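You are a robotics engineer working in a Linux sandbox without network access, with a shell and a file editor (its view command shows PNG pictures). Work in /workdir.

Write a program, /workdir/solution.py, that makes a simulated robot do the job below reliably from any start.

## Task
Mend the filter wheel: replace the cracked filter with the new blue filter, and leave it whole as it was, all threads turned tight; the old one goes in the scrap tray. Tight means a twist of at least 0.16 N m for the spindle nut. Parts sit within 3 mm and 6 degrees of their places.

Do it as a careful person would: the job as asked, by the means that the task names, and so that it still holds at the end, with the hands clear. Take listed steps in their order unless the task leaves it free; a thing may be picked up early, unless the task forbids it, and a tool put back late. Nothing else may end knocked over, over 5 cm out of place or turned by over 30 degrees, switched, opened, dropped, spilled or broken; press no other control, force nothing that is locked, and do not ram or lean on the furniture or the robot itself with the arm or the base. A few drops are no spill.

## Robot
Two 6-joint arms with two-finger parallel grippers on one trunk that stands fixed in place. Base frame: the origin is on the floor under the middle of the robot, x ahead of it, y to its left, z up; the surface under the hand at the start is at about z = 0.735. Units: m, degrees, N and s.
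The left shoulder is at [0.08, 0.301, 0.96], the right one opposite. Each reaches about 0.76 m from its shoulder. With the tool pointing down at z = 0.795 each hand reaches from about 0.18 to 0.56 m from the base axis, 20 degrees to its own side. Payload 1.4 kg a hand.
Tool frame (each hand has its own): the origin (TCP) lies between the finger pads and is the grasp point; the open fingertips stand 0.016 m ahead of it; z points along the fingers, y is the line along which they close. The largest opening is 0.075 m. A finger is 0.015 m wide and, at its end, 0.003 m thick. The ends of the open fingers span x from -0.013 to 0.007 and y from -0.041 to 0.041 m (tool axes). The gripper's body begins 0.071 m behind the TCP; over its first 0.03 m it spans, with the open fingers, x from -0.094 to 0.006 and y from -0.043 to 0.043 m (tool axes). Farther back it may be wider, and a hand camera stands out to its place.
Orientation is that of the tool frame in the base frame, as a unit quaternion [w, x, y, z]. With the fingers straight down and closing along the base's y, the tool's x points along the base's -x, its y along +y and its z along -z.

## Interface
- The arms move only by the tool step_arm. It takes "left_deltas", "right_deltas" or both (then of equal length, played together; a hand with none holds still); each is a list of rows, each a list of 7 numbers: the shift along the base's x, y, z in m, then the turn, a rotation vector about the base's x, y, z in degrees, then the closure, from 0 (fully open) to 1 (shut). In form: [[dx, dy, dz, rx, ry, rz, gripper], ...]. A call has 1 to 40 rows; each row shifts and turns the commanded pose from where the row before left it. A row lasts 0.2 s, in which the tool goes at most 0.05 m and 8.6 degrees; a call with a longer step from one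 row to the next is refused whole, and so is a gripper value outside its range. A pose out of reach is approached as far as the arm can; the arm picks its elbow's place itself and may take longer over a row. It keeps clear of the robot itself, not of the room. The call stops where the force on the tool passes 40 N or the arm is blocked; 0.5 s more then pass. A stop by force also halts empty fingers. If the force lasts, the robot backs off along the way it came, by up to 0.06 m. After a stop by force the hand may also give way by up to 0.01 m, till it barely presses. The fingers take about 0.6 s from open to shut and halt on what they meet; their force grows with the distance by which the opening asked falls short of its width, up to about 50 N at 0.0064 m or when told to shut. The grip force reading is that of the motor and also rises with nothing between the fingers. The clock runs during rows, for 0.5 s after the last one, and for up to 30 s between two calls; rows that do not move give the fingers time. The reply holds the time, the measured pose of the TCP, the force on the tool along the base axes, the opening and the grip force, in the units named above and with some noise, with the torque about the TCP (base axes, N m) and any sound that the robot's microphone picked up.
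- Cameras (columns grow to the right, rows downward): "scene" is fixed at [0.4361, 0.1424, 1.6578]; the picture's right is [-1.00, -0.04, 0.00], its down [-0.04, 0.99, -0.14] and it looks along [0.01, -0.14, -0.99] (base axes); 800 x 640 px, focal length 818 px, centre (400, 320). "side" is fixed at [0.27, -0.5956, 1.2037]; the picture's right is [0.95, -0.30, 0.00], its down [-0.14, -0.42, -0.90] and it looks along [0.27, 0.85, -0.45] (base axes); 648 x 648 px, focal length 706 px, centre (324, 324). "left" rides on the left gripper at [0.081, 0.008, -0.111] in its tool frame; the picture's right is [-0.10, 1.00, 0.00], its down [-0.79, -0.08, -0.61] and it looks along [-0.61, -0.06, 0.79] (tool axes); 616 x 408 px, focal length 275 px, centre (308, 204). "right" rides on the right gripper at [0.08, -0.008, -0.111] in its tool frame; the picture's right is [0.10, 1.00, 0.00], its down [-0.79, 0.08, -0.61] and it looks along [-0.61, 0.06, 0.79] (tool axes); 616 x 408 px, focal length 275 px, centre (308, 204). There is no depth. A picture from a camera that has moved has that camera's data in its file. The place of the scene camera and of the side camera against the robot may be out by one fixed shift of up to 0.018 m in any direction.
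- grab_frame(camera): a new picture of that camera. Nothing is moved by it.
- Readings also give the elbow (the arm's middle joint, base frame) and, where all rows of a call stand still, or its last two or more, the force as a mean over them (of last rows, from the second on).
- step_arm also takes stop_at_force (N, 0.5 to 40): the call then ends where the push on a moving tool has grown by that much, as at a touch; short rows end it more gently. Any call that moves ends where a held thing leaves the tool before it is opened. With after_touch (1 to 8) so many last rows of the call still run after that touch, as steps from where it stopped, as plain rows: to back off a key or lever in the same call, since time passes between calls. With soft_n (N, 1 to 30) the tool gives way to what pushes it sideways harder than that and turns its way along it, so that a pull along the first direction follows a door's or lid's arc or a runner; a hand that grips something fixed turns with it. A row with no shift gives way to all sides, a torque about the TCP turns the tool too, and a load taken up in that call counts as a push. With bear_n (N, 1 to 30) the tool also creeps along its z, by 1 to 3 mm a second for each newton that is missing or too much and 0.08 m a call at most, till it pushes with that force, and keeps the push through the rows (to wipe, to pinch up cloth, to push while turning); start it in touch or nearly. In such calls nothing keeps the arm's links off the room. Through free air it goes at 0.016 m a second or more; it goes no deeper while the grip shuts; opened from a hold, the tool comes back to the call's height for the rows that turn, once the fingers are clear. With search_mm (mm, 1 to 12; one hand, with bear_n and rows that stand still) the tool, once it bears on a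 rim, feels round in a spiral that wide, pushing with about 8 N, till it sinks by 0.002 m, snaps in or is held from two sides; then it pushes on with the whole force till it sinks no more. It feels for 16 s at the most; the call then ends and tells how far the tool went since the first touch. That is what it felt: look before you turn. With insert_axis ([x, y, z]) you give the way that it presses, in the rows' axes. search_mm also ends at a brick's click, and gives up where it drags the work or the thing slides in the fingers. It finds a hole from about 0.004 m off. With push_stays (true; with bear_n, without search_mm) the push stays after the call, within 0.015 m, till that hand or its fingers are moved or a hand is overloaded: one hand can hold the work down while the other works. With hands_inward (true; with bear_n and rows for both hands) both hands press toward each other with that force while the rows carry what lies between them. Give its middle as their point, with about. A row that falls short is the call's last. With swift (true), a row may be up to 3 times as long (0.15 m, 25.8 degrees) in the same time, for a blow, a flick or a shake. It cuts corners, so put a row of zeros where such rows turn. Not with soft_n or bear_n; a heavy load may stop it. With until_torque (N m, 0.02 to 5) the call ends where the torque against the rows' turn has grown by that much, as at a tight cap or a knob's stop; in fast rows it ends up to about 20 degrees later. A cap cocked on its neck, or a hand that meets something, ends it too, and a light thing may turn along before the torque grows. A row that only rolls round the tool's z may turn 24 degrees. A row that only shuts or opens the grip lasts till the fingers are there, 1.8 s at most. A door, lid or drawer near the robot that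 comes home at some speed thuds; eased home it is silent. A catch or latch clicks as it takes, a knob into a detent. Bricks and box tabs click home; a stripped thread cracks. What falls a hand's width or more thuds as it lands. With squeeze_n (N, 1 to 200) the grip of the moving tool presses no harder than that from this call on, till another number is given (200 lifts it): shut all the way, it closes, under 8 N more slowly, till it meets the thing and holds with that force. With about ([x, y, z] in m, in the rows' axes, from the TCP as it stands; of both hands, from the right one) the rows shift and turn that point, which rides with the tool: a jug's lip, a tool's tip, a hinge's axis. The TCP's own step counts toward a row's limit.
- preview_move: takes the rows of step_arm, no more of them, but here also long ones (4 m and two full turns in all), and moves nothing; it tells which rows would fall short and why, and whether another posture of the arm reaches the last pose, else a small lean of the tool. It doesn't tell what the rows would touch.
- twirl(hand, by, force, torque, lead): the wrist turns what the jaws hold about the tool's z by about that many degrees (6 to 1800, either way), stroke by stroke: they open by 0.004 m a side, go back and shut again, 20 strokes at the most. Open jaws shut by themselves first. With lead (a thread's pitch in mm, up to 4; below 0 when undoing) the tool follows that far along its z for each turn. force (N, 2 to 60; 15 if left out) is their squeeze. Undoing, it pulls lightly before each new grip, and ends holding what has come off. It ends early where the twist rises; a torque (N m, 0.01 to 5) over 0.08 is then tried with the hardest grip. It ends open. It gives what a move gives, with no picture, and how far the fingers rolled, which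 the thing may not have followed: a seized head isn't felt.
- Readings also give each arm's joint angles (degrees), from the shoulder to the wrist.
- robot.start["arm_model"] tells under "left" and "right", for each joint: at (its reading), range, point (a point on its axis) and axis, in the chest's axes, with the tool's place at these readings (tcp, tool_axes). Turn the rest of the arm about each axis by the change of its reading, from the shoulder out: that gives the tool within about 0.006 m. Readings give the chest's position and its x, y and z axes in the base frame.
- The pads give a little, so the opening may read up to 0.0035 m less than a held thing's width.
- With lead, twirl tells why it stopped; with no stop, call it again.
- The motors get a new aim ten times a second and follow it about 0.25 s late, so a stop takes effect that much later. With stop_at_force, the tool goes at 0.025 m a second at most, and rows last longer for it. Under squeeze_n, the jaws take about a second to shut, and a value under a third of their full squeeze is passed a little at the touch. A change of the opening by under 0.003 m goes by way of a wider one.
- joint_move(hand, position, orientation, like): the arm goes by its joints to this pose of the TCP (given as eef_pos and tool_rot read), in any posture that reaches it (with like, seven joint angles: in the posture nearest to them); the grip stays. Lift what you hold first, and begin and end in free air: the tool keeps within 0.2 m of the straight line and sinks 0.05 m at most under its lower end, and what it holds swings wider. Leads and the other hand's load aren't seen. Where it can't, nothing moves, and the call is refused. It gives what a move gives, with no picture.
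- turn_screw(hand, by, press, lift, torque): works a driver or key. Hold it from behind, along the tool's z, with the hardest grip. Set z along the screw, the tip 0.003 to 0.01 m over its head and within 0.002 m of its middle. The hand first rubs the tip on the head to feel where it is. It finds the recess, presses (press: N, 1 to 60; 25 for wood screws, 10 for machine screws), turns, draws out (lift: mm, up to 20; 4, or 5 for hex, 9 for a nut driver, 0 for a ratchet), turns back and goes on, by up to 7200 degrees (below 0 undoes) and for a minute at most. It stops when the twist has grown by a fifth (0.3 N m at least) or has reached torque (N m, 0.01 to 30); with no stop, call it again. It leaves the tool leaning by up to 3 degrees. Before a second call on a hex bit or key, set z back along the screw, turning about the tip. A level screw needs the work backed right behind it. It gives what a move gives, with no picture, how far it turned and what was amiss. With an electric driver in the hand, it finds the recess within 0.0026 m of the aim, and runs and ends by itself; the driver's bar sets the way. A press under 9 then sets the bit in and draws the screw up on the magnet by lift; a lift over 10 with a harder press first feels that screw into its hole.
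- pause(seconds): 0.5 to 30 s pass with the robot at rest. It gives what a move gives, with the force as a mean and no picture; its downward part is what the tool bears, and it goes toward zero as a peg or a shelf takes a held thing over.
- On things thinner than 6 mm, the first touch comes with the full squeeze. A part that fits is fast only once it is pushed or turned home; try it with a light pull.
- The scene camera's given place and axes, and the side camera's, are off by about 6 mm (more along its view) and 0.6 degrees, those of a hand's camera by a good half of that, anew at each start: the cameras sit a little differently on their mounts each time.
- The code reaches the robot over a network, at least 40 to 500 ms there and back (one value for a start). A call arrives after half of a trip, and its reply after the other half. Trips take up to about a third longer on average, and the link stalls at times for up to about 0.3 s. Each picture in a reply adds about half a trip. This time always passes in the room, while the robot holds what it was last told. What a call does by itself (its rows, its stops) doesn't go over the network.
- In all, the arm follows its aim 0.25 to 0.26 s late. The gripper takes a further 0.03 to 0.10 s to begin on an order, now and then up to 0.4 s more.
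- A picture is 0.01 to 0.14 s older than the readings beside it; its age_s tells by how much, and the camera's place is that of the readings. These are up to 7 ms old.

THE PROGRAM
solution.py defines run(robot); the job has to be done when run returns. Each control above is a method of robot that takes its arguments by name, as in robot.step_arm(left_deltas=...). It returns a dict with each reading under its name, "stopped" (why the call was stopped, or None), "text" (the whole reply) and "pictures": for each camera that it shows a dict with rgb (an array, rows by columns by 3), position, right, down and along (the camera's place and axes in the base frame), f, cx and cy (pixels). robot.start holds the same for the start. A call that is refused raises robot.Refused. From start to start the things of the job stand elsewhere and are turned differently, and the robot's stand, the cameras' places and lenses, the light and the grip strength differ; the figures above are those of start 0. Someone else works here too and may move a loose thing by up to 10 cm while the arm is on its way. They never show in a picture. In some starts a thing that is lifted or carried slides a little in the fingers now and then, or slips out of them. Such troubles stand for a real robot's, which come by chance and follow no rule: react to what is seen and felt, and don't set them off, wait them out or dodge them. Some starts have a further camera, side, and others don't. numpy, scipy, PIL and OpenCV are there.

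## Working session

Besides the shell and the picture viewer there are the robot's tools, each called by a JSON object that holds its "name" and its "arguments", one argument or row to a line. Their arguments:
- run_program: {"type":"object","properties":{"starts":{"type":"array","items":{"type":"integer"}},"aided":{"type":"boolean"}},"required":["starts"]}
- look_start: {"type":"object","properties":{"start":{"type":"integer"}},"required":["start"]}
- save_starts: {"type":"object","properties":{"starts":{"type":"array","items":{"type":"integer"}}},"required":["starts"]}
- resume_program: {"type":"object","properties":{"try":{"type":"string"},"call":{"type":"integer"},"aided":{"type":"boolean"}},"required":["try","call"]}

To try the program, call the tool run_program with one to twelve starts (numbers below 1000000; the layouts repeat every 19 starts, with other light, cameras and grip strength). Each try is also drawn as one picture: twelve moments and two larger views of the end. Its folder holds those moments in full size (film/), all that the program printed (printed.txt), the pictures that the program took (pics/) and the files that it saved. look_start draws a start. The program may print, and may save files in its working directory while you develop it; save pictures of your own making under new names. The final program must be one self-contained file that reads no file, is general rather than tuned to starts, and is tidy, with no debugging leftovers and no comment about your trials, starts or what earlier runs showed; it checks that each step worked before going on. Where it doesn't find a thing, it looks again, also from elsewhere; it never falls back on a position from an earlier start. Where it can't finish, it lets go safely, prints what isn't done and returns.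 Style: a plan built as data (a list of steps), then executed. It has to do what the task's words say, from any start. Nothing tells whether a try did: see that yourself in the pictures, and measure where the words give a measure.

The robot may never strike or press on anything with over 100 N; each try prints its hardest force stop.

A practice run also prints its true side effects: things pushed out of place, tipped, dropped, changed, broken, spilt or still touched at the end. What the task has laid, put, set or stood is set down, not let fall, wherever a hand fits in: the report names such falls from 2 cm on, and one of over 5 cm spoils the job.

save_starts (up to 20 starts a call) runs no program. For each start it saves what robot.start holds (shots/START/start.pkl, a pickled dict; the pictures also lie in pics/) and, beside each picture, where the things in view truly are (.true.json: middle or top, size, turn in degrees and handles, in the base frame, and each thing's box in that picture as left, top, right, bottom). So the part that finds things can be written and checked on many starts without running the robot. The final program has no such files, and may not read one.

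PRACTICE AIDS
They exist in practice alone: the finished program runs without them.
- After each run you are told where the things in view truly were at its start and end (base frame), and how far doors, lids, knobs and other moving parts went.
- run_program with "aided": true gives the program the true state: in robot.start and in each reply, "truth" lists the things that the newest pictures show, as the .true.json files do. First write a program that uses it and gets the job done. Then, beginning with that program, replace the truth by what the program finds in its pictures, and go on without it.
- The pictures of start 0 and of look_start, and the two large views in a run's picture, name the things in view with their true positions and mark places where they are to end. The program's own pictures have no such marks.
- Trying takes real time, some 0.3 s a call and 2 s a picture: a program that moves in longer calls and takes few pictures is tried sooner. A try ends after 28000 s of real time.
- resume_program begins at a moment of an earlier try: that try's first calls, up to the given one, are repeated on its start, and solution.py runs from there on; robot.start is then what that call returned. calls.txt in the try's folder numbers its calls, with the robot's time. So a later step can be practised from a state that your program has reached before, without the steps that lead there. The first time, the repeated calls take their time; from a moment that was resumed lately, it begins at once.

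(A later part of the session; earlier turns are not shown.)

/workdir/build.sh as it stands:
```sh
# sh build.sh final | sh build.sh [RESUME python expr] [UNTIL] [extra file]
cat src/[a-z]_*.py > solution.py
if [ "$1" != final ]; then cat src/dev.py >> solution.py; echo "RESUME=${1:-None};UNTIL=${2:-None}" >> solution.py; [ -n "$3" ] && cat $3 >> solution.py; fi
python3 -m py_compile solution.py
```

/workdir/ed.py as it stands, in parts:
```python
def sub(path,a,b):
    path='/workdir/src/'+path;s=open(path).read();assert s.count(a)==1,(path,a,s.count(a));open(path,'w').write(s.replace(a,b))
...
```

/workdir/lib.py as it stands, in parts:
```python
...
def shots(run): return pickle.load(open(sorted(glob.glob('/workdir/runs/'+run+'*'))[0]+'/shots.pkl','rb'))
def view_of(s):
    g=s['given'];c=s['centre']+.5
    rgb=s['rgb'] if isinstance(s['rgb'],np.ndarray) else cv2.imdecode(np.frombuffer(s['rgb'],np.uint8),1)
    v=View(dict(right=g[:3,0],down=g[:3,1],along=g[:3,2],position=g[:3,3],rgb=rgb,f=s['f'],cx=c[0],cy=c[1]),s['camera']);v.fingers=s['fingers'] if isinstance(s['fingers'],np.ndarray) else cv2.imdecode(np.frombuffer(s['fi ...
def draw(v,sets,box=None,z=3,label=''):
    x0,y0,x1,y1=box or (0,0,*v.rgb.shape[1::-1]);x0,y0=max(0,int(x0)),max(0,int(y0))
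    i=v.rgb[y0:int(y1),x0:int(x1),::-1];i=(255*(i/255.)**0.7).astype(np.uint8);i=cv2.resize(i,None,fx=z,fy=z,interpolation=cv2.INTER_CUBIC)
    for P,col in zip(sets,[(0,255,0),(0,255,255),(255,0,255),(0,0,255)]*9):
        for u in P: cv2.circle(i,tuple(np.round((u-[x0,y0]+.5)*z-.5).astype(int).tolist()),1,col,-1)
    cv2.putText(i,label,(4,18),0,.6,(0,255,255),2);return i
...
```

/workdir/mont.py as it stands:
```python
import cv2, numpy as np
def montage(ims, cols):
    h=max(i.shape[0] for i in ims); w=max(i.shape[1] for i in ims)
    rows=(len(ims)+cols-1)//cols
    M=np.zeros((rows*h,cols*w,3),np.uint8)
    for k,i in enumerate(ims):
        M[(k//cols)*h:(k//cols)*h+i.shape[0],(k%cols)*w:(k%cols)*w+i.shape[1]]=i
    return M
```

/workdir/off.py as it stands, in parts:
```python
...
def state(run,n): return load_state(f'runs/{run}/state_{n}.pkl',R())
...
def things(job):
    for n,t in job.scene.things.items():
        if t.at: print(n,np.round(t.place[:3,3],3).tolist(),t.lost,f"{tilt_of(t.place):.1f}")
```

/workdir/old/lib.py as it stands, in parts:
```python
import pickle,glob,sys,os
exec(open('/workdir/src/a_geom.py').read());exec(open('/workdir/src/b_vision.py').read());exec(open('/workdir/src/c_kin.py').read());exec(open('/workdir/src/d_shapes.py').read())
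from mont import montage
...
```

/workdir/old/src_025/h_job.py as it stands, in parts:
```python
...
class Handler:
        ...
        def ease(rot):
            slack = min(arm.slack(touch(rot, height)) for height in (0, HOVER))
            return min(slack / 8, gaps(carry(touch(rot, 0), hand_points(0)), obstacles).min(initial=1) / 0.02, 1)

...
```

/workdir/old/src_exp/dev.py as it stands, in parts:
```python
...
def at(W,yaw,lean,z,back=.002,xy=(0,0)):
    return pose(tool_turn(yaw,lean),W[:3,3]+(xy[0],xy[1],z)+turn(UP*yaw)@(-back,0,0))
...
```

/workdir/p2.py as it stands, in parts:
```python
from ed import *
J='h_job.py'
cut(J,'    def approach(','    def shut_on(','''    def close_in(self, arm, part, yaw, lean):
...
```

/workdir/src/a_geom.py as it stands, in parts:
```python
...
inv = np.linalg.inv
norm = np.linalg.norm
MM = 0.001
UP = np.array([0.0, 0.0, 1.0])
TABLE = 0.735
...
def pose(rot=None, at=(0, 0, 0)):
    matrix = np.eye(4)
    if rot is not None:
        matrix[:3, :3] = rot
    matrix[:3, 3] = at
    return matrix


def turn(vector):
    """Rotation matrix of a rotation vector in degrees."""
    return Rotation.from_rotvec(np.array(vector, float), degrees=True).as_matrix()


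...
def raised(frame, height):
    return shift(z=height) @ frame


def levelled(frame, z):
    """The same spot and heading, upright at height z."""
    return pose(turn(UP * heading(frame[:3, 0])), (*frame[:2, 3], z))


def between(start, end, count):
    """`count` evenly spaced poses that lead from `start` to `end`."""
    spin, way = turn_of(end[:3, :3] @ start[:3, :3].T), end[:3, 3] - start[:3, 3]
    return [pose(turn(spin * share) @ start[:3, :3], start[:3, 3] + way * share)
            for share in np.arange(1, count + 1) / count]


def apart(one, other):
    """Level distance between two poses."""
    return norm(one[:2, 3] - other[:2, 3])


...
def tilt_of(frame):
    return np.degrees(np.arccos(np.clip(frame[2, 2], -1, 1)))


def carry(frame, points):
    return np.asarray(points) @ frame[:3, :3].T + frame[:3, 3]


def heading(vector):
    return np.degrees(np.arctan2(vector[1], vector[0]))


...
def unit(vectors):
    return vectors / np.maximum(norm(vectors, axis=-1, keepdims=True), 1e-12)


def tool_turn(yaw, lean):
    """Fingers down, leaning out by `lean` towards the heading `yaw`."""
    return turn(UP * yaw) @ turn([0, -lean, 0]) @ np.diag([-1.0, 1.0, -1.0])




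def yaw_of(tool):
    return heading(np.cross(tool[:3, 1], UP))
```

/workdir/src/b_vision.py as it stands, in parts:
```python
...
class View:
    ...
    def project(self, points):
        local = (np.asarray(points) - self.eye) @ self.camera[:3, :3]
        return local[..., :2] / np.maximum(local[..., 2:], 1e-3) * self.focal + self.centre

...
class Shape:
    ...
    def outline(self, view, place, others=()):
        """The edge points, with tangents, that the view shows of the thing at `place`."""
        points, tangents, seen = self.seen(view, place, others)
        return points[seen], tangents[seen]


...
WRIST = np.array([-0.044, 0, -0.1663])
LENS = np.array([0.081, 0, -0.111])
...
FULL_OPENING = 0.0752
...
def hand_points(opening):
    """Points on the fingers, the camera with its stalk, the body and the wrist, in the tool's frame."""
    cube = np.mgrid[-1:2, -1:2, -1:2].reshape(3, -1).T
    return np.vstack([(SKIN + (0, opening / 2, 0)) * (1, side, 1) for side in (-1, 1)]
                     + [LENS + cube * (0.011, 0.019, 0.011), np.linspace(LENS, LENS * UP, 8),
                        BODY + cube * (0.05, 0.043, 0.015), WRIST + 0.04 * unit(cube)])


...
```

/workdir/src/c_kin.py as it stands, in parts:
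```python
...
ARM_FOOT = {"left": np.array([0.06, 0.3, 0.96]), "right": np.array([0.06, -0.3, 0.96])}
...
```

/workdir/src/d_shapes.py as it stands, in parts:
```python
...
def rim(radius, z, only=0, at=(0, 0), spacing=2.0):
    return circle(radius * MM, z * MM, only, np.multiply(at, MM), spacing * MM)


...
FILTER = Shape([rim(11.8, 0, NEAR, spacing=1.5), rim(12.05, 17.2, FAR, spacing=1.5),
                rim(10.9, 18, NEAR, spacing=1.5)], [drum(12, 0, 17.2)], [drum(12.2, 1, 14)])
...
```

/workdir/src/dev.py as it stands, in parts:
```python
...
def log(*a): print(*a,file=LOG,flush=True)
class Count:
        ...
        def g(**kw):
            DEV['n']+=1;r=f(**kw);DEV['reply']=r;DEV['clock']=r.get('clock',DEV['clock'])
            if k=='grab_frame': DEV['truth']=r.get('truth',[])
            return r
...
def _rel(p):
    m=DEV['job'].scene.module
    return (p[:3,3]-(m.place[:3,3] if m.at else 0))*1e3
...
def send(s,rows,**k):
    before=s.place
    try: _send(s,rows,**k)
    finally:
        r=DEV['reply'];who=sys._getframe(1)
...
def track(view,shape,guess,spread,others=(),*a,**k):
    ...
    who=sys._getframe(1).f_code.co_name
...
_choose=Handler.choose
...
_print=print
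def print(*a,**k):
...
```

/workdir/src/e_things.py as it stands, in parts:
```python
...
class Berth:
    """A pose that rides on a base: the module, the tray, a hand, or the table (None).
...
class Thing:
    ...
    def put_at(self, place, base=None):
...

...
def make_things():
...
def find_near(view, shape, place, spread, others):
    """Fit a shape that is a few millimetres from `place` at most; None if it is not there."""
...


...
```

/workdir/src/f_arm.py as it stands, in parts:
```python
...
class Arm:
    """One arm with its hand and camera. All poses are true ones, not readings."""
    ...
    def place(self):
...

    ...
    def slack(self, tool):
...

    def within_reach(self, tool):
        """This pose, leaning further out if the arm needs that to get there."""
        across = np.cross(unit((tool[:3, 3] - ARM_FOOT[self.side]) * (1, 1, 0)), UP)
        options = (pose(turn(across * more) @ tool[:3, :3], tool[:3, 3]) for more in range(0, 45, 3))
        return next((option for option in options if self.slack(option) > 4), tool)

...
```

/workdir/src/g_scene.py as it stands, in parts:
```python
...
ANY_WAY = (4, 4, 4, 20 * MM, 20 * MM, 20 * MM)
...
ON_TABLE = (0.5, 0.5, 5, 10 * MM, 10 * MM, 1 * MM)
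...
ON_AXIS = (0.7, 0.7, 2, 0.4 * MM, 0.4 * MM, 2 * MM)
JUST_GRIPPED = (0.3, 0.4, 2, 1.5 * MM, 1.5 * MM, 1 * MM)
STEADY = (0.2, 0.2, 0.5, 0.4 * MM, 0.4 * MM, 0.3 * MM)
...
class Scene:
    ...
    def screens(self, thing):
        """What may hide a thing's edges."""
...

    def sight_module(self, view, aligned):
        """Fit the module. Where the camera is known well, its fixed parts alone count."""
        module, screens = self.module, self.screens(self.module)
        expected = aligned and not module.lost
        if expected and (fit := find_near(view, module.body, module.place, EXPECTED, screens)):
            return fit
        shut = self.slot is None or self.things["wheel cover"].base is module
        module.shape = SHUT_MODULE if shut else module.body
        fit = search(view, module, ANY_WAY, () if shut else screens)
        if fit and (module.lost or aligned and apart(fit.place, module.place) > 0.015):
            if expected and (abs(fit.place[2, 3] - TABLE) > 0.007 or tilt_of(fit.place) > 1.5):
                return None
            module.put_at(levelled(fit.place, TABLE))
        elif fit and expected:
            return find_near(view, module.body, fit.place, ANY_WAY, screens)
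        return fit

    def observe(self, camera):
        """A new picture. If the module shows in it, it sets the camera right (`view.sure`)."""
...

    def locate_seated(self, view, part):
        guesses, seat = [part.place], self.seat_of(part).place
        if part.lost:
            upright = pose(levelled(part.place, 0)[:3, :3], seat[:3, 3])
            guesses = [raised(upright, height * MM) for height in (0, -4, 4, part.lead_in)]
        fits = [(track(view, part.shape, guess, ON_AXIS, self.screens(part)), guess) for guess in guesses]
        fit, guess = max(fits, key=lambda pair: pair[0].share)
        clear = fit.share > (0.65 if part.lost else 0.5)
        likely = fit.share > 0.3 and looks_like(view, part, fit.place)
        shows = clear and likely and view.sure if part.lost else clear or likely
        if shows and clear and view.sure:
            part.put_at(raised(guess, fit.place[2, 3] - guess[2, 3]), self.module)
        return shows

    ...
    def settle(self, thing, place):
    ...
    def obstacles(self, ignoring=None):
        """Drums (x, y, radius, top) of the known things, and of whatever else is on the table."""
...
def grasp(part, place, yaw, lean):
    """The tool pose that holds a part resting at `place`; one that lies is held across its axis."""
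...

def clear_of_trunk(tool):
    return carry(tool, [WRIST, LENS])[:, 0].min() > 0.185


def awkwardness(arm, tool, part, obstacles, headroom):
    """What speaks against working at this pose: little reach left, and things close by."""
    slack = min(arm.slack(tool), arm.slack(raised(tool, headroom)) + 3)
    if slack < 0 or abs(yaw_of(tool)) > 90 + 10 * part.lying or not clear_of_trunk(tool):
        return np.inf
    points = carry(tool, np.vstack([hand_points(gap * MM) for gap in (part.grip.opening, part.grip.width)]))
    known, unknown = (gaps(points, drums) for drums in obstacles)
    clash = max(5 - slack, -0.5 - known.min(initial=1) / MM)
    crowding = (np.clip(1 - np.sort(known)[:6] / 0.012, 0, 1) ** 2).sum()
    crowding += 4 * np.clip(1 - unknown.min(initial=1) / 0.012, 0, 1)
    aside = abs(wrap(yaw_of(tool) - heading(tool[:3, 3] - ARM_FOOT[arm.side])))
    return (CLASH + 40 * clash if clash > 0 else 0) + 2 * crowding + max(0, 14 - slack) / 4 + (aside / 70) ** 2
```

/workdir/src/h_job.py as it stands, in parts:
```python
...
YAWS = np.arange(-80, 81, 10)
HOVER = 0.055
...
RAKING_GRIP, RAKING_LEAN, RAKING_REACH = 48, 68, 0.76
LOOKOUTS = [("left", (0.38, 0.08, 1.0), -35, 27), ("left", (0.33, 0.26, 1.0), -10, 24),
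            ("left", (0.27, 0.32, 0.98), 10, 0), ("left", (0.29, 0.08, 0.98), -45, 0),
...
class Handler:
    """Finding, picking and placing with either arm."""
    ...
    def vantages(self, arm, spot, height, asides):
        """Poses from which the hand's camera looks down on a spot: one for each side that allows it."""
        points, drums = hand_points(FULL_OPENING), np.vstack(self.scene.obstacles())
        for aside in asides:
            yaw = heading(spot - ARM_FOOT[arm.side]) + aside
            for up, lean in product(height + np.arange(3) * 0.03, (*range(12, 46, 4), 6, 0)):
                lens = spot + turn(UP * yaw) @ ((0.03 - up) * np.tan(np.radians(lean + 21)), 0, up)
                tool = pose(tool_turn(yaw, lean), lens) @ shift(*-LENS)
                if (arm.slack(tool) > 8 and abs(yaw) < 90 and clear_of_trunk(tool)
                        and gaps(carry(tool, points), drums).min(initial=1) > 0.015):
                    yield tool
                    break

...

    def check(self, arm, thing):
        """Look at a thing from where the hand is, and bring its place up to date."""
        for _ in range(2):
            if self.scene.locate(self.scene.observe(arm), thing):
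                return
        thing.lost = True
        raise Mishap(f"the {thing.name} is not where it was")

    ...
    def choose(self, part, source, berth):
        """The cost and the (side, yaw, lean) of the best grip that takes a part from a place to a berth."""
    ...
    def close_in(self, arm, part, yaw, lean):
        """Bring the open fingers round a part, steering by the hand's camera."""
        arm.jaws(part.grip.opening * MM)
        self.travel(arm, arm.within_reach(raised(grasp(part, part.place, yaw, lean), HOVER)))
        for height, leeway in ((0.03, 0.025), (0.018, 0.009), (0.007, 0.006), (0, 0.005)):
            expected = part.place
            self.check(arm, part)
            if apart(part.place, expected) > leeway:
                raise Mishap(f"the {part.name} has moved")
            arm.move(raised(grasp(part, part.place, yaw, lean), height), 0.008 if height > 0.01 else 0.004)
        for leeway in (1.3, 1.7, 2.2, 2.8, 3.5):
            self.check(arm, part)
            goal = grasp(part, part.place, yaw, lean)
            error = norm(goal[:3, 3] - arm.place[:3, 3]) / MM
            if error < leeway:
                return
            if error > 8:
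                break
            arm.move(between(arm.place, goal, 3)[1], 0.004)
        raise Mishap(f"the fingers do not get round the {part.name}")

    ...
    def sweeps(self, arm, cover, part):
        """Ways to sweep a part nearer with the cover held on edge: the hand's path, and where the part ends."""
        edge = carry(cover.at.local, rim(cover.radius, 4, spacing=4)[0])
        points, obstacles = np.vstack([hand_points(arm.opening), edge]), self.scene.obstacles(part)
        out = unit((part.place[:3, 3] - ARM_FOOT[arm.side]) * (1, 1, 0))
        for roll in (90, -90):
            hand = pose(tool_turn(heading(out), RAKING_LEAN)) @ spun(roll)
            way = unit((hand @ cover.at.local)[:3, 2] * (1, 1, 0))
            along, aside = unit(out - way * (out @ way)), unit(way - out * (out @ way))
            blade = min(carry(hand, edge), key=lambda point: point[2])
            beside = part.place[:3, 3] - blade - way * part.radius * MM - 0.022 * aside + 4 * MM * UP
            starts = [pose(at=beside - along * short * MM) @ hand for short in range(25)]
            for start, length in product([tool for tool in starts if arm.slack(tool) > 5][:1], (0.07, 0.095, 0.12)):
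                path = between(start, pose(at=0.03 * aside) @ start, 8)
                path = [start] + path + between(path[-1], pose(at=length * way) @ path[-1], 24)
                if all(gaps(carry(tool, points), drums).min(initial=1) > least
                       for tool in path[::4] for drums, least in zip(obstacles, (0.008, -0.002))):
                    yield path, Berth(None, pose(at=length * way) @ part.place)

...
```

```bash
cd /workdir; cp -r src old/src_033; cat ed.py; cat > e.py <<'EOF'
from ed import *
sub('f_arm.py','''        """This pose, leaning further out if the arm needs that to get there."""
        across = np.cross(unit((tool[:3, 3] - ARM_FOOT[self.side]) * (1, 1, 0)), UP)
        options = (pose(turn(across * more) @ tool[:3, :3], tool[:3, 3]) for more in range(0, 45, 3))
        return next((option for option in options if self.slack(option) > 4), tool)''',
'''        """This pose, leaning further out if the arm needs that to get there with ease."""
        across = np.cross(unit((tool[:3, 3] - ARM_FOOT[self.side]) * (1, 1, 0)), UP)
        options = (pose(turn(across * more) @ tool[:3, :3], tool[:3, 3]) for more in range(0, 45, 3))
        return max(options, key=lambda option: min(self.slack(option), 10))''')
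sub('g_scene.py','''        if fit and (module.lost or aligned and apart(fit.place, module.place) > 0.015):
            if expected and (abs(fit.place[2, 3] - TABLE) > 0.007 or tilt_of(fit.place) > 1.5):
                return None
            module.put_at(levelled(fit.place, TABLE))
        elif fit and expected:
            return find_near(view, module.body, fit.place, ANY_WAY, screens)
        return fit''','''        if fit is None:
            return None
        afar = expected and apart(fit.place, module.place) > 0.015
        if module.lost or afar and abs(fit.place[2, 3] - TABLE) < 0.007 and tilt_of(fit.place) < 1.5:
            module.put_at(levelled(fit.place, TABLE))
        elif expected:
            fixed = None if afar else find_near(view, module.body, fit.place, ANY_WAY, screens)
            return fixed or (fit if fit.share > 0.8 else None)
        return fit''')
sub('g_scene.py','''JUST_GRIPPED =''','''JUST_SEEN = (0.5, 0.5, 2, 2 * MM, 2 * MM, 1.5 * MM)
JUST_GRIPPED =''')
sub('g_scene.py','''    def locate_seated(self, view, part):''','''    def keep_sight(self, view, part):
        """As `locate`, for a part that the same camera saw a moment ago from close by."""
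        if part.base is not self.module:
            fit = track(view, part.shape, part.place, JUST_SEEN, self.screens(part), (4, 3, 2, 2))
            if fit.share > 0.55:
                self.settle(part, fit.place)
                return True
        return self.locate(view, part)

    def locate_seated(self, view, part):''')
sub('h_job.py','''    def check(self, arm, thing):
        """Look at a thing from where the hand is, and bring its place up to date."""
        for _ in range(2):
            if self.scene.locate(self.scene.observe(arm), thing):
                return''','''    def check(self, arm, thing, just_seen=False):
        """Look at a thing from where the hand is, and bring its place up to date."""
        locate = self.scene.keep_sight if just_seen else self.scene.locate
        for _ in range(2):
            if locate(self.scene.observe(arm), thing):
                return''')
sub('h_job.py','''            expected = part.place
            self.check(arm, part)
            if apart(part.place, expected) > leeway:''','''            expected = part.place
            self.check(arm, part, just_seen=height < 0.01)
            if apart(part.place, expected) > leeway:''')
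sub('h_job.py','''        for leeway in (1.3, 1.7, 2.2, 2.8, 3.5):
            self.check(arm, part)''','''        for leeway in (1.3, 1.7, 2.2, 2.8, 3.5):
            self.check(arm, part, just_seen=True)''')
sub('h_job.py','''product([tool for tool in starts if arm.slack(tool) > 5][:1], (0.07, 0.095, 0.12)):''','''product([tool for tool in starts if arm.slack(tool) > 5][:1], SWEEPS):''')
sub('h_job.py','''LOOKOUTS = [''','''SWEEPS = (0.07, 0.095, 0.12, 0.145, 0.17)
LOOKOUTS = [''')
sub('g_scene.py','''def clear_of_trunk(tool):
    return carry(tool, [WRIST, LENS])[:, 0].min() > 0.185''','''def trunk_gap(tool):
    return carry(tool, [WRIST, LENS])[:, 0].min() - 0.185''')
sub('g_scene.py','''or not clear_of_trunk(tool):''','''or trunk_gap(tool) < 0:''')
sub('g_scene.py','''    crowding += 4 * np.clip(1 - unknown.min(initial=1) / 0.012, 0, 1)
''','''    crowding += 4 * np.clip(1 - unknown.min(initial=1) / 0.012, 0, 1) + np.clip(1 - trunk_gap(tool) / 0.02, 0, 1)
''')
sub('h_job.py','''and clear_of_trunk(tool)''','''and trunk_gap(tool) > 0''')
sub('a_geom.py','''@ np.diag([-1.0, 1.0, -1.0])




def yaw_of(tool):
    return heading(np.cross(tool[:3, 1], UP))
''','''@ np.diag([-1.0, 1.0, -1.0])


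def yaw_of(tool):
    return heading(np.cross(tool[:3, 1], UP))


''')
EOF
python3 e.py; grep -n clear_of_trunk -r src off.py
cat > t7.py <<'EOF'
from off import *
for run in ('033_start62','033_start5','033_start43'):
    job=state(run,7);sc=job.scene;arm=job.arms['left'];cover=sc.things['wheel cover'];part=sc.things['new filter']
    ob=sc.obstacles(cover);yaw=min(YAWS,key=lambda yaw: awkwardness(arm,grasp(cover,cover.place,yaw,RAKING_GRIP),cover,ob,HOVER))
    tool=grasp(cover,cover.place,yaw,RAKING_GRIP);arm.opening=.037
    cover.at=Berth(arm,inv(tool)@cover.place)
    for path,end in job.sweeps(arm,cover,part): _print(run,end.place[:2,3].round(3),_choose(job,part,end,end),round(min(arm.slack(t) for t in path),1))
EOF
python3 t7.py
```

```text
def sub(path,a,b):
    path='/workdir/src/'+path;s=open(path).read();assert s.count(a)==1,(path,a,s.count(a));open(path,'w').write(s.replace(a,b))
def cut(path,start,end,new):
    path='/workdir/src/'+path;s=open(path).read();assert s.count(start)==1,(start,s.count(start));i=s.index(start);j=s.index(end,i+len(start)) if end else len(s);open(path,'w').write(s[:i]+new+s[j:])Traceback (most recent call last):
  File "/workdir/t7.py", line 7, in <module>
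    for path,end in job.sweeps(arm,cover,part): _print(run,end.place[:2,3].round(3),_choose(job,part,end,end),round(min(arm.slack(t) for t in path),1))
                                                ^^^^^^
NameError: name '_print' is not defined. Did you mean: 'print'?
```

```bash
cd /workdir; sed -i 's/_print(/print(/; s/_choose(job,/job.choose(/' t7.py; python3 t7.py
```

```text
033_start62 [0.72 0.04] (inf, None) 5.2
033_start62 [0.7  0.03] (np.float64(846.337733674595), ('left', np.int64(-20), 51)) 5.2
033_start62 [0.68 0.01] (np.float64(10.113085521353852), ('right', np.int64(30), 51)) 5.2
033_start62 [0.75 0.14] (inf, None) 4.9
033_start62 [0.74 0.17] (inf, None) 4.9
033_start62 [0.73 0.19] (np.float64(462.4548273137738), ('left', np.int64(-20), 51)) 4.9
033_start5 [0.7  0.04] (inf, None) 5.0
033_start5 [0.68 0.03] (np.float64(666.8737475490323), ('left', np.int64(-20), 51)) 5.0
033_start5 [0.65 0.02] (np.float64(10.474022747804039), ('right', np.int64(30), 51)) 5.0
033_start5 [0.73 0.15] (inf, None) 4.6
033_start5 [0.72 0.17] (inf, None) 4.6
033_start5 [0.71 0.19] (np.float64(297.52333136295795), ('left', np.int64(-20), 51)) 4.6
033_start43 [0.7  0.04] (inf, None) 5.2
033_start43 [0.68 0.03] (np.float64(577.3169181770484), ('left', np.int64(-10), 51)) 5.2
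033_start43 [0.66 0.02] (np.float64(10.106401299322886), ('left', np.int64(-10), 51)) 5.2
033_start43 [0.73 0.15] (inf, None) 4.4
033_start43 [0.72 0.17] (np.float64(1533.5446465563991), ('left', np.int64(-10), 51)) 4.4
033_start43 [0.72 0.19] (np.float64(391.7606138148849), ('left', np.int64(-20), 51)) 4.4
```

```bash
cd /workdir; cat > t7.py <<'EOF'
from off import *
import off
for run in ('033_start62','033_start5','033_start43'):
    job=state(run,7);sc=job.scene;arm=job.arms['left'];cover=sc.things['wheel cover'];part=sc.things['new filter']
    things(job)
    ob=sc.obstacles(cover);yaw=min(YAWS,key=lambda yaw: awkwardness(arm,grasp(cover,cover.place,yaw,RAKING_GRIP),cover,ob,HOVER))
    tool=grasp(cover,cover.place,yaw,RAKING_GRIP);arm.opening=.037
    cover.at=Berth(arm,inv(tool)@cover.place)
    path,end=next(job.sweeps(arm,cover,part));way=unit(end.place[:3,3]-part.place[:3,3])
    edge = carry(cover.at.local, rim(cover.radius, 4, spacing=4)[0]);pts=np.vstack([hand_points(arm.opening), edge]);nh=len(hand_points(arm.opening))
    for L in np.arange(.1,.25,.02):
        t=pose(at=L*way)@path[8];P=carry(t,pts);out=[]
        for d in sc.obstacles(part):
            G=np.maximum(norm(P[:,None,:2]-d[:,:2],axis=2)-d[:,2],P[:,None,2]-d[:,3]);i,j=np.unravel_index(G.argmin(),G.shape)
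            out.append((round(float(G.min())*1e3,1),'hand' if i<nh else 'cover',P[i].round(3).tolist(),d[j].round(3).tolist()))
        e=Berth(None,pose(at=L*way)@part.place)
        print(round(L,2),e.place[:2,3],out[0],out[1][:2],job.choose(part,e,e))
EOF
python3 t7.py | sed 's/np.float64//g;s/np.int64//g' | cut -c1-200
```

```text
module [0.558, 0.156, 0.735] False 0.0
scrap tray [0.581, -0.149, 0.735] False 0.0
new filter [0.779, 0.08, 0.735] False 0.0
cracked filter [0.582, -0.149, 0.738] False 0.0
baffle ring [0.379, 0.109, 0.734] False 0.0
wheel cover [0.392, -0.004, 0.737] False 0.0
belt pulley [0.502, 0.401, 0.734] False 0.0
spindle nut [0.481, 0.318, 0.735] False 0.0
0.1 [0.7  0.03] (18.0, 'hand', [0.584, 0.085, 0.805], [0.584, 0.118, 0.016, 0.791]) (84.7, 'cover') ((551.049965671423), ('right', (30), 51))
0.12 [0.68 0.01] (11.5, 'cover', [0.651, 0.082, 0.768], [0.634, 0.094, 0.01, 0.758]) (101.5, 'cover') ((10.11308552135386), ('right', (30), 51))
0.14 [0.66 0.  ] (4.4, 'hand', [0.566, 0.148, 0.835], [0.558, 0.156, 0.006, 0.838]) (119.1, 'cover') ((7.879276919328969), ('right', (30), 51))
0.16 [ 0.64 -0.01] (14.6, 'hand', [0.549, 0.137, 0.835], [0.558, 0.156, 0.006, 0.838]) (137.2, 'cover') ((7.129790038960664), ('right', (30), 45))
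0.18 [ 0.63 -0.02] (23.8, 'cover', [0.6, 0.055, 0.779], [0.599, 0.089, 0.01, 0.758]) (131.7, 'hand') ((6.3995891748830065), ('left', (-20), 48))
0.2 [ 0.61 -0.03] (30.3, 'cover', [0.584, 0.047, 0.786], [0.58, 0.087, 0.01, 0.758]) (115.0, 'hand') ((6.035292124107093), ('left', (-30), 45))
0.22 [ 0.59 -0.04] (29.9, 'cover', [0.633, -0.068, 0.781], [0.62, -0.097, 0.002, 0.76]) (99.5, 'hand') ((5.212879173182938), ('right', (30), 29))
0.24 [ 0.58 -0.05] (17.6, 'cover', [0.614, -0.077, 0.774], [0.618, -0.096, 0.002, 0.76]) (85.5, 'hand') ((4.6326443008114015), ('right', (30), 25))
module [0.536, 0.161, 0.735] False 0.0
scrap tray [0.552, -0.148, 0.735] False 0.0
new filter [0.755, 0.083, 0.735] False 0.0
cracked filter [0.55, -0.149, 0.736] False 0.0
baffle ring [0.43, 0.381, 0.733] False 0.0
wheel cover [0.362, -0.001, 0.737] False 0.0
belt pulley [0.49, 0.409, 0.735] False 0.0
spindle nut [0.462, 0.329, 0.733] False 0.0
0.1 [0.67 0.03] (19.2, 'hand', [0.56, 0.088, 0.805], [0.561, 0.123, 0.016, 0.791]) (88.9, 'cover') ((659.9903095155735), ('left', (-20), 51))
0.12 [0.65 0.02] (11.8, 'cover', [0.627, 0.086, 0.77], [0.608, 0.095, 0.01, 0.758]) (105.7, 'cover') ((10.474022747804067), ('right', (30), 51))
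0.14 [0.64 0.01] (5.0, 'hand', [0.542, 0.152, 0.835], [0.536, 0.161, 0.006, 0.838]) (122.6, 'cover') ((7.876695746637725), ('right', (30), 51))
0.16 [ 0.62 -0.  ] (16.0, 'hand', [0.532, 0.139, 0.853], [0.536, 0.161, 0.006, 0.838]) (139.4, 'cover') ((7.126950259105311), ('right', (30), 45))
0.18 [ 0.6  -0.01] (24.1, 'cover', [0.577, 0.059, 0.78], [0.575, 0.093, 0.01, 0.758]) (144.4, 'cover') ((6.417314769230536), ('left', (-20), 51))
0.2 [ 0.59 -0.03] (30.9, 'cover', [0.56, 0.051, 0.788], [0.557, 0.092, 0.01, 0.758]) (132.7, 'cover') ((6.008912969211851), ('left', (-30), 48))
0.22 [ 0.57 -0.04] (31.6, 'hand', [0.491, 0.092, 0.827], [0.516, 0.12, 0.013, 0.795]) (123.1, 'cover') ((5.4349826739154965), ('right', (30), 29))
0.24 [ 0.55 -0.05] (19.3, 'cover', [0.589, -0.074, 0.776], [0.59, -0.096, 0.002, 0.76]) (116.0, 'cover') ((4.628415719881547), ('right', (30), 25))
module [0.542, 0.158, 0.735] False 0.0
scrap tray [0.556, -0.15, 0.735] False 0.0
new filter [0.762, 0.082, 0.735] False 0.0
cracked filter [0.557, -0.15, 0.735] False 0.0
baffle ring [0.381, 0.149, 0.732] False 0.0
wheel cover [0.4, -0.02, 0.736] False 0.0
belt pulley [0.301, 0.039, 0.732] False 0.0
spindle nut [0.373, 0.08, 0.732] False 0.0
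0.1 [0.68 0.03] (19.7, 'hand', [0.568, 0.085, 0.805], [0.567, 0.121, 0.016, 0.791]) (91.2, 'cover') ((450.4112702377633), ('left', (-10), 51))
0.12 [0.66 0.02] (12.8, 'cover', [0.635, 0.082, 0.769], [0.617, 0.096, 0.01, 0.758]) (108.0, 'cover') ((10.106401299322886), ('left', (-10), 51))
0.14 [0.64 0.01] (6.2, 'hand', [0.55, 0.149, 0.835], [0.542, 0.158, 0.006, 0.838]) (124.8, 'cover') ((7.877353762520454), ('right', (30), 51))
0.16 [ 0.63 -0.01] (15.7, 'hand', [0.533, 0.138, 0.835], [0.542, 0.158, 0.006, 0.838]) (141.6, 'cover') ((7.059865738763795), ('left', (-10), 51))
0.18 [ 0.61 -0.02] (25.1, 'cover', [0.584, 0.057, 0.783], [0.573, 0.09, 0.01, 0.758]) (148.7, 'hand') ((6.040450968092266), ('left', (-20), 48))
0.2 [ 0.59 -0.03] (31.6, 'hand', [0.513, 0.089, 0.827], [0.522, 0.117, 0.013, 0.795]) (129.1, 'hand') ((5.625922775898457), ('left', (-30), 45))
0.22 [ 0.58 -0.04] (31.6, 'hand', [0.499, 0.089, 0.827], [0.522, 0.117, 0.013, 0.795]) (109.6, 'hand') ((5.39234661760919), ('right', (30), 29))
0.24 [ 0.56 -0.05] (18.5, 'cover', [0.598, -0.077, 0.777], [0.594, -0.098, 0.002, 0.76]) (90.1, 'hand') ((4.62951006038788), ('right', (30), 25))
```

```bash
cd /workdir; cat lib.py; cat > t7.py <<'EOF'
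from lib import *
np.set_printoptions(precision=1,suppress=True)
T=make_things()
for run in ('033_start62','033_start5','033_start43'):
    S=shots(run)
    for i,s in enumerate(S):
        if 'close_in' in s['tag'] and s['step']==7 and s['places']['new filter'][1] is None and 180-tilt_of(s['tool'])>45 and apart(s['tool'],s['places']['new filter'][0])<.04:
            v=view_of(s);P=s['places']['new filter'][0]
            f=track(v,FILTER,P,JUST_SEEN,(),(4,3,2,2));g=track(v,FILTER,P,ON_TABLE,())
            print(run,i,s['tag'],round((s['tool'][2,3]-TABLE)*1e3),f"{f.share:.2f}",(f.place-P)[:3,3]*1e3,f"{g.share:.2f}",(g.place-P)[:3,3]*1e3)
EOF
python3 t7.py
```

```text
import pickle,glob,sys,os
for _f in sorted(glob.glob('/workdir/src/[a-z]_*.py')): exec(open(_f).read())
from mont import montage
np.set_printoptions(precision=2,suppress=True,linewidth=200)
def shots(run): return pickle.load(open(sorted(glob.glob('/workdir/runs/'+run+'*'))[0]+'/shots.pkl','rb'))
def view_of(s):
    g=s['given'];c=s['centre']+.5
    rgb=s['rgb'] if isinstance(s['rgb'],np.ndarray) else cv2.imdecode(np.frombuffer(s['rgb'],np.uint8),1)
    v=View(dict(right=g[:3,0],down=g[:3,1],along=g[:3,2],position=g[:3,3],rgb=rgb,f=s['f'],cx=c[0],cy=c[1]),s['camera']);v.fingers=s['fingers'] if isinstance(s['fingers'],np.ndarray) else cv2.imdecode(np.frombuffer(s['fingers'],np.uint8),0);v.tool=s.get('tool');return v
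def draw(v,sets,box=None,z=3,label=''):
    x0,y0,x1,y1=box or (0,0,*v.rgb.shape[1::-1]);x0,y0=max(0,int(x0)),max(0,int(y0))
    i=v.rgb[y0:int(y1),x0:int(x1),::-1];i=(255*(i/255.)**0.7).astype(np.uint8);i=cv2.resize(i,None,fx=z,fy=z,interpolation=cv2.INTER_CUBIC)
    for P,col in zip(sets,[(0,255,0),(0,255,255),(255,0,255),(0,0,255)]*9):
        for u in P: cv2.circle(i,tuple(np.round((u-[x0,y0]+.5)*z-.5).astype(int).tolist()),1,col,-1)
    cv2.putText(i,label,(4,18),0,.6,(0,255,255),2);return i
def adjust(build,P,prior,obs,rounds=(3,3,2,2,2,2),verbose=True):
    """P: dict mm; prior: dict sigma mm (default 1); obs: list of dict(v,place,spread,others,kind)"""
    names=list(P);P0=dict(P);P=dict(P)
    for o in obs:o['guess']=o['place'].copy()
    for reach in rounds:
        H=np.diag([prior.get(n,1.)**-2. for n in names]);g=H@np.array([P[n]-P0[n] for n in names])
        for o in obs:
            v=o['v'];mk=lambda Q:build({k:x*MM for k,x in Q.items()},o.get('kind'))
            sh=mk(P);f=track(v,sh,o['guess'],o['spread'],o.get('others',()),reaches=(reach,reach,2),start=o['place']);o['place']=pl=f.place;o['fit']=f;o['shape']=sh
            pts,tg,seen=sh.seen(v,pl,o.get('others',()));pts,tg=pts[seen],tg[seen];eye=carry(inv(pl),v.eye)
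            U=v.project(carry(pl,pts));N=v.normals(carry(pl,pts),tg@pl[:3,:3].T);off,st=v.edges(U,N,reach)
            w=np.clip((st-3)/12,0,1)/(1+(off/(.2*reach))**2)/.4**2
            A=[]
            for n in names:
                q=mk({**P,n:P[n]+1e-4}).contour(eye)[0]
                A.append(((v.project(carry(pl,q[seen]))-U)*N).sum(1)/1e-4 if len(q)==len(seen) else 0*off)
            A=np.array(A).T
            B=np.array([((v.project(carry(nudged(pl,p),pts))-U)*N).sum(1)/p.sum() for p in np.diag([1e-3]*3+[1e-6]*3)]).T
            BB=inv(B.T@(w[:,None]*B)+np.diag(np.array(o['spread'],float)**-2));AB=A.T@(w[:,None]*B)
            H+=A.T@(w[:,None]*A)-AB@BB@AB.T;g+=A.T@(w*-off)
        d=-np.linalg.solve(H,g)
        if verbose>1: print(d)
        for n,x in zip(names,d):P[n]+=x
    if verbose:
        print(' '.join(f"{n}={P[n]:.2f}({s:.2f})" for n,s in zip(names,np.sqrt(np.diag(inv(H))))));print('shares',np.array([o['fit'].share for o in obs]))
    return P
def sheet(obs,half=None,z=3,cols=4):
    ims=[]
    for o in obs:
        U=o['v'].project(carry(o['place'],o['shape'].outline(o['v'],o['place'],o.get('others',()))[0]));c=(U.max(0)+U.min(0))/2
        ims.append(draw(o['v'],[U],(c[0]-half,c[1]-half,c[0]+half,c[1]+half),z,f"{o['fit'].share:.2f}"))
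    cv2.imwrite('/workdir/v/a.png',montage(ims,cols))
def true_module(S):
    """precise true module pose from the rounded centres of things on it"""
    T=[s['truth'] for s in S if sum(t['name']=='baffle ring' for t in s['truth'])>=5][0];M=[t for t in T if t['name']=='filter module'][0]
    P=np.array([t['centre'][:2] for t in T if t['name']=='baffle ring']);best=None
    for yaw in np.arange(-.5,.51,.05)+M['yaw']:
        Q=np.array(SLOTS)*MM@turn(UP*yaw)[:2,:2].T
        for dx in np.arange(-.5,.51,.05)*MM:
            for dy in np.arange(-.5,.51,.05)*MM:
                c=np.array(M['centre'][:2])+(dx,dy);D=P[:,None]-(Q+c);e=D[np.arange(len(P)),norm(D,axis=2).argmin(1)]
                if abs(e).max()<=.5001*MM: best=(best or [])+[(yaw,*c)]
    y,a,b=np.mean(best,0);return pose(turn(UP*y),(a,b,TABLE))
def true_place(s,name,TM,height):
    mod,near=s['places']['module'][0],s['places'][name][0]
    if abs(wrap(heading(mod[:3,0])-heading(TM[:3,0])))>90: TM=TM@spun(180)
    W=mod@inv(TM);T=[t for t in s['truth'] if name.split()[-1] in t['name'] and t['name']!='filter module']
    if not T: return None,None
    t=min(T,key=lambda t:norm(carry(W,t['centre'])-near[:3,3]))
    return pose(turn(UP*heading(near[:3,0])),carry(W,t['centre'])-UP*height*MM/2),t
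033_start62 110 r:close_in 79 0.75 [-0.4  0.8  2.8] 0.78 [-0.4  0.8  2.8]
033_start62 111 r:close_in 56 0.85 [-0.7  0.5  0.8] 0.85 [-0.7  0.5  0.8]
033_start62 112 r:close_in 45 0.83 [-0.3  0.1  0.1] 0.84 [-0.3  0.1  0.1]
033_start62 113 r:close_in 32 0.67 [ 2.1 -2.  -0.4] 0.63 [ 2.7 -1.5 -0.7]
033_start62 114 r:close_in 28 0.70 [ 0.   0.5 -0.2] 0.79 [-1.2 -0.4  0.7]
033_start62 115 l:close_in 86 0.06 [1.5 0.5 1.6] 0.06 [4.4 0.  0.2]
033_start62 116 l:close_in 51 0.09 [ 3.6 -0.1 -0.7] 0.20 [ 8.2 -1.2  1.8]
033_start62 117 r:close_in 79 0.80 [-7.1  2.8  1.8] 0.83 [-7.3  2.7  1.9]
033_start62 118 r:close_in 54 0.84 [-0.8  0.9  1.4] 0.85 [-0.7  0.9  1.4]
033_start62 119 r:close_in 50 0.84 [-0.5 -0.5 -1.2] 0.84 [-0.5 -0.5 -1.1]
033_start62 120 r:close_in 35 0.70 [ 2.9 -0.1  0.7] 0.68 [3.3 0.1 0.7]
033_start62 121 r:close_in 29 0.64 [-5.9 -1.8  1.5] 0.69 [-17.7  -5.1   2.5]
033_start62 122 l:close_in 88 0.20 [1.5 2.4 2.2] 0.55 [ 8.9  2.5 -0.8]
033_start62 123 l:close_in 41 0.13 [2.6 1.9 0.4] 0.19 [5.6 1.7 2. ]
033_start62 124 l:close_in 41 0.35 [ 5.7 -1.4 -1. ] 0.31 [10.9 -1.4 -2.4]
033_start62 125 l:close_in 45 0.00 [0. 0. 0.] 0.00 [0. 0. 0.]
033_start62 126 l:close_in 45 0.11 [-0.3 -0.3  0.8] 0.12 [ 9.1 -2.6  0.5]
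033_start62 127 r:close_in 87 0.09 [0.6 0.6 1.1] 0.10 [2.4 1.9 0.1]
033_start62 128 r:close_in 56 0.85 [-0.5  0.5  1.6] 0.88 [-0.4  0.5  1.6]
033_start62 129 r:close_in 46 0.85 [-0.2  0.2  0.3] 0.85 [-0.2  0.2  0.3]
033_start62 130 r:close_in 34 0.36 [-2.5 -1.6  1.5] 0.50 [-22.3 -11.6   4.5]
033_start62 131 r:close_in 26 0.72 [ 1.6  1.6 -0.2] 0.70 [ 1.9  1.8 -0.2]
033_start5 121 r:close_in 80 0.06 [-3.5 -2.2  1.9] 0.14 [-5.8 -3.5  2.7]
033_start5 122 r:close_in 47 0.91 [ 0.3 -0.4  0.6] 0.91 [ 0.3 -0.4  0.6]
033_start5 123 r:close_in 34 0.88 [-0.9  0.3 -0.2] 0.88 [-1.   0.3 -0.2]
033_start5 124 r:close_in 22 0.65 [0.7 0.5 0.5] 0.67 [0.7 0.6 0.5]
033_start5 125 r:close_in 18 0.65 [-3.3 -3.6  0.5] 0.70 [-11.4  -7.8   1.3]
033_start5 126 r:close_in 74 0.23 [ 1.8 -0.5 -1.7] 0.19 [ 3.9 -0.5 -1.8]
033_start5 127 r:close_in 50 0.88 [ 0.3 -0.  -2.5] 0.86 [ 0.3 -0.  -2.4]
033_start5 128 r:close_in 35 0.98 [ 0.  -0.1  0.5] 0.98 [ 0.1 -0.   0.5]
033_start5 129 r:close_in 23 0.84 [-1.   1.1  0.3] 0.83 [-1.   1.1  0.3]
033_start5 130 r:close_in 16 0.71 [-1.1  1.2 -0.5] 0.74 [-1.1  1.1 -0.5]
033_start5 131 r:close_in 18 0.83 [0.1 0.3 0.3] 0.83 [0.1 0.4 0.3]
033_start5 132 r:close_in 15 0.69 [0.7 0.9 0.2] 0.70 [0.8 1.  0.1]
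033_start43 124 r:close_in 80 0.10 [-3.5 -2.9  1.1] 0.10 [-5.3 -4.   1.8]
033_start43 125 r:close_in 46 0.89 [0.9 0.5 0.6] 0.89 [0.9 0.5 0.6]
033_start43 126 r:close_in 33 0.85 [-0.4  0.   0. ] 0.85 [-0.4 -0.   0. ]
033_start43 127 r:close_in 23 0.79 [ 0.3  0.9 -0.6] 0.80 [ 0.2  0.9 -0.6]
033_start43 128 r:close_in 14 0.76 [-1.2 -0.9  0.4] 0.78 [-1.3 -1.   0.4]
033_start43 129 r:close_in 14 0.79 [1.2 0.8 0.2] 0.78 [1.2 0.8 0.2]
```

```bash
cd /workdir; cat > t7.py <<'EOF'
from lib import *
ims=[]
for run,i in (('033_start62',114),('033_start62',121),('033_start62',130),('033_start5',125),('033_start5',130),('033_start43',128)):
    s=shots(run)[i];v=view_of(s);P=s['places']['new filter'][0]
    f=track(v,FILTER,P,JUST_SEEN,(),(4,3,2,2))
    U=v.project(carry(f.place,FILTER.outline(v,f.place)[0]));c=U.mean(0)
    E=np.argwhere(cv2.morphologyEx(v.fingers,cv2.MORPH_GRADIENT,np.ones((2,2),np.uint8)))[::3,::-1]
    ims.append(draw(v,[U,E],(c[0]-45,c[1]-40,c[0]+45,c[1]+40),5,f"{run} {i}"))
cv2.imwrite('v/a.png',montage(ims,3))
EOF
python3 t7.py
```

```text
(no output)
```

View /workdir/v/a.png

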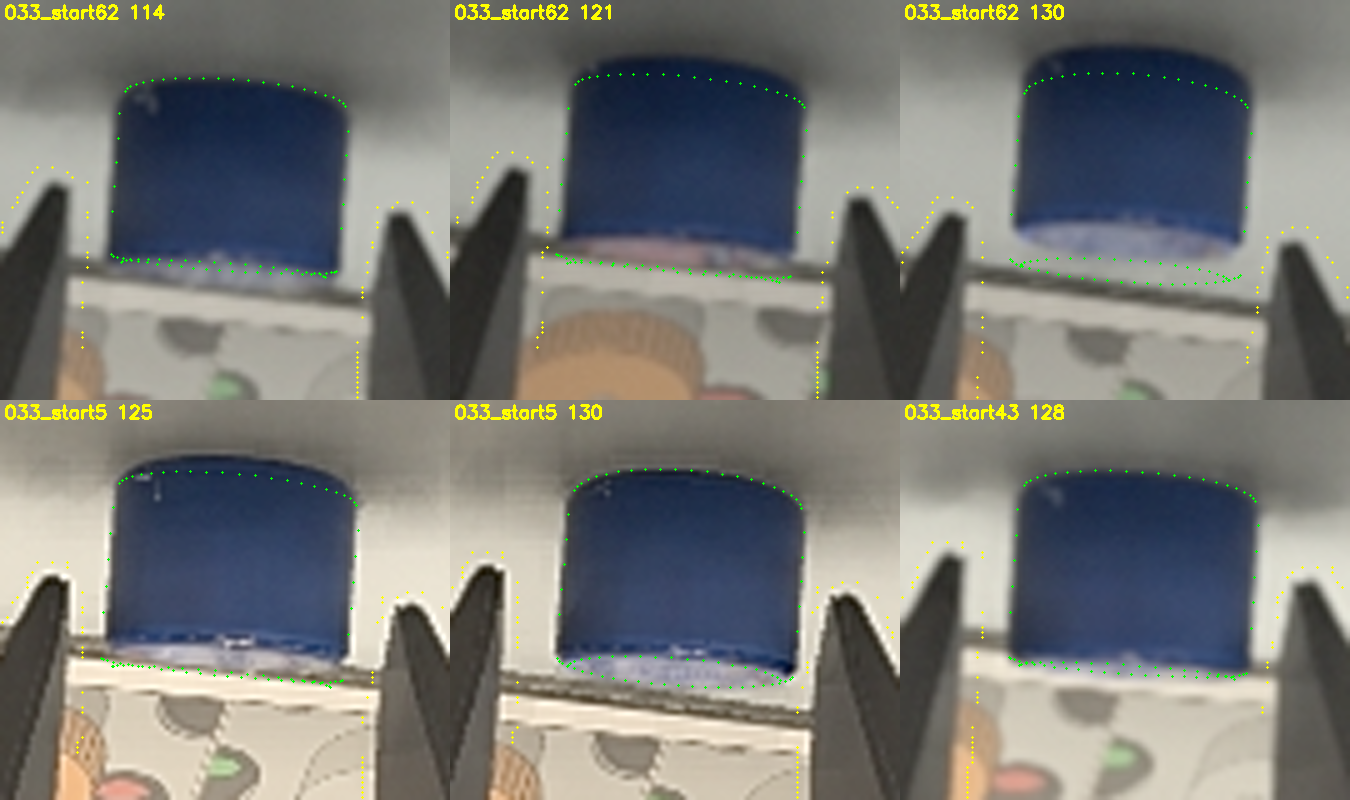

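```bash
cd /workdir; cat > t7.py <<'EOF'
from lib import *
np.set_printoptions(precision=1,suppress=True)
for run in ('033_start62','033_start5','033_start43'):
    S=shots(run)
    for i,s in enumerate(S):
        if 'close_in' in s['tag'] and s['step']==7 and s['places']['new filter'][1] is None and 180-tilt_of(s['tool'])>45 and apart(s['tool'],s['places']['new filter'][0])<.04 and s['tool'][2,3]<TABLE+.06:
            v=view_of(s);P=s['places']['new filter'][0]
            F=[track(v,FILTER,P,JUST_SEEN,(),(4,3,2,2),raised(P,h*MM)) for h in (0,-2.5,2.5)];f=max(F,key=lambda f:f.share)
            print(run,i,s['tag'],round((s['tool'][2,3]-TABLE)*1e3),[round(float(f.share),2) for f in F],(f.place-P)[:3,3]*1e3)
EOF
python3 t7.py
```

```text
033_start62 111 r:close_in 56 [0.85, 0.49, 0.84] [-0.7  0.5  0.8]
033_start62 112 r:close_in 45 [0.83, 0.83, 0.83] [-0.3  0.1  0.1]
033_start62 113 r:close_in 32 [0.67, 0.64, 0.37] [ 2.1 -2.  -0.4]
033_start62 114 r:close_in 28 [0.7, 0.69, 0.65] [ 0.   0.5 -0.2]
033_start62 116 l:close_in 51 [0.09, 0.06, 0.2] [ 5.6 -0.5  2. ]
033_start62 118 r:close_in 54 [0.84, 0.38, 0.84] [-0.8  0.9  1.4]
033_start62 119 r:close_in 50 [0.84, 0.84, 0.19] [-0.5 -0.5 -1.2]
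033_start62 120 r:close_in 35 [0.7, 0.49, 0.71] [ 2.1 -0.4  1.2]
033_start62 121 r:close_in 29 [0.64, 0.69, 0.66] [-1.1 -0.3 -1.4]
033_start62 123 l:close_in 41 [0.13, 0.13, 0.2] [2.3 1.3 2.9]
033_start62 124 l:close_in 41 [0.35, 0.26, 0.52] [3.9 1.1 2. ]
033_start62 125 l:close_in 45 [0.0, 0.0, 0.0] [0. 0. 0.]
033_start62 126 l:close_in 45 [0.11, 0.12, 0.28] [ 1.2 -2.3  2.6]
033_start62 128 r:close_in 56 [0.85, 0.38, 0.88] [-0.5  0.5  1.6]
033_start62 129 r:close_in 46 [0.85, 0.85, 0.86] [-0.2  0.2  0.3]
033_start62 130 r:close_in 34 [0.36, 0.81, 0.46] [-0.9 -0.6 -1.7]
033_start62 131 r:close_in 26 [0.72, 0.7, 0.66] [ 1.6  1.6 -0.2]
033_start5 122 r:close_in 47 [0.91, 0.49, 0.91] [ 0.3 -0.4  0.6]
033_start5 123 r:close_in 34 [0.88, 0.88, 0.31] [-0.9  0.3 -0.2]
033_start5 124 r:close_in 22 [0.65, 0.57, 0.46] [0.7 0.5 0.5]
033_start5 125 r:close_in 18 [0.65, 0.69, 0.64] [ 0.8 -1.  -2. ]
033_start5 127 r:close_in 50 [0.88, 0.86, 0.2] [ 0.3 -0.  -2.5]
033_start5 128 r:close_in 35 [0.98, 0.48, 0.98] [ 0.  -0.1  0.5]
033_start5 129 r:close_in 23 [0.84, 0.51, 0.62] [-1.   1.1  0.3]
033_start5 130 r:close_in 16 [0.71, 0.74, 0.45] [-0.3  1.7 -1.1]
033_start5 131 r:close_in 18 [0.83, 0.48, 0.44] [0.1 0.3 0.3]
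033_start5 132 r:close_in 15 [0.69, 0.48, 0.4] [0.7 0.9 0.2]
033_start43 125 r:close_in 46 [0.89, 0.44, 0.88] [0.9 0.5 0.6]
033_start43 126 r:close_in 33 [0.85, 0.85, 0.85] [-0.4  0.   0. ]
033_start43 127 r:close_in 23 [0.79, 0.76, 0.47] [ 0.3  0.9 -0.6]
033_start43 128 r:close_in 14 [0.76, 0.33, 0.6] [-1.2 -0.9  0.4]
033_start43 129 r:close_in 14 [0.79, 0.35, 0.56] [1.2 0.8 0.2]
```

```bash
cd /workdir; cat > e.py <<'EOF'
from ed import *
sub('g_scene.py','''            fit = track(view, part.shape, part.place, JUST_SEEN, self.screens(part), (4, 3, 2, 2))
''','''            fit = max((track(view, part.shape, part.place, JUST_SEEN, self.screens(part), (4, 3, 2, 2),
                             raised(part.place, height * MM)) for height in (0, -2.5, 2.5)), key=lambda fit: fit.share)
''')
sub('h_job.py','''SWEEPS = (0.07, 0.095, 0.12, 0.145, 0.17)''','''SWEEPS = (0.07, 0.095, 0.12, 0.135)''')
EOF
python3 e.py
cat > x_drop.py <<'EOF'
# dev: let held parts fall in mid-carry
import zlib
DROPS={}
def plan_drops(robot):
    rng=np.random.default_rng(zlib.crc32(np.asarray(robot.start['pictures']['scene']['rgb']).tobytes()))
    for step in rng.choice(DROP_STEPS,DROP_COUNT,replace=False): DROPS[int(step)]=rng.uniform(.15,.95)
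    log('DROPS',DROPS)
DROP_STEPS=[2,3,4,5,6,7,8,9,10,11];DROP_COUNT=3
_move=Arm.move
def move(s,goal,pace=0.025,**k):
    if not DEV.get('planned'): DEV['planned']=True;plan_drops(s.robot)
    if s.load and DEV.get('step') in DROPS and sys._getframe(1).f_code.co_name=='travel' and apart(goal,s.place)>.05:
        share=DROPS.pop(DEV['step']);part=s.load
        _move(s,between(s.place,goal,100)[int(share*100)],pace)
        print('DROP',part.name,'at',(part.place[:3,3]-(0,0,TABLE))*1e3,'rel',_rel(part.place))
        d=unit(goal[:3,3]-s.place[:3,3])*.012;w=1-(part.grip.width+7)*MM/FULL_OPENING
        s.robot.step_arm(**{s.side+'_deltas':[[*map(float,d),0,0,0,float(w)]]*3})
        s.send([np.zeros(6)]*5)
    _move(s,goal,pace,**k)
Arm.move=move
_rescue=Handler.rescue
def rescue(s,part):
    try: _rescue(s,part)
    finally: print('rescue ends',part.name,part.lost,part.at and (part.place[:3,3]-(0,0,TABLE))*1e3,getattr(part.base,'name',None),truth_of(part))
Handler.rescue=rescue
def truth_of(part):
    return [(t['centre'],t['tilt']) for t in DEV['truth'] if part.name.split()[-1] in t['name'] and 'module' not in t['name'] and (t['tilt']>8 or norm(np.array(t['centre'][:2])-part.place[:2,3])<.03)]
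EOF
sh build.sh None None x_drop.py
```

```text
(no output)
```

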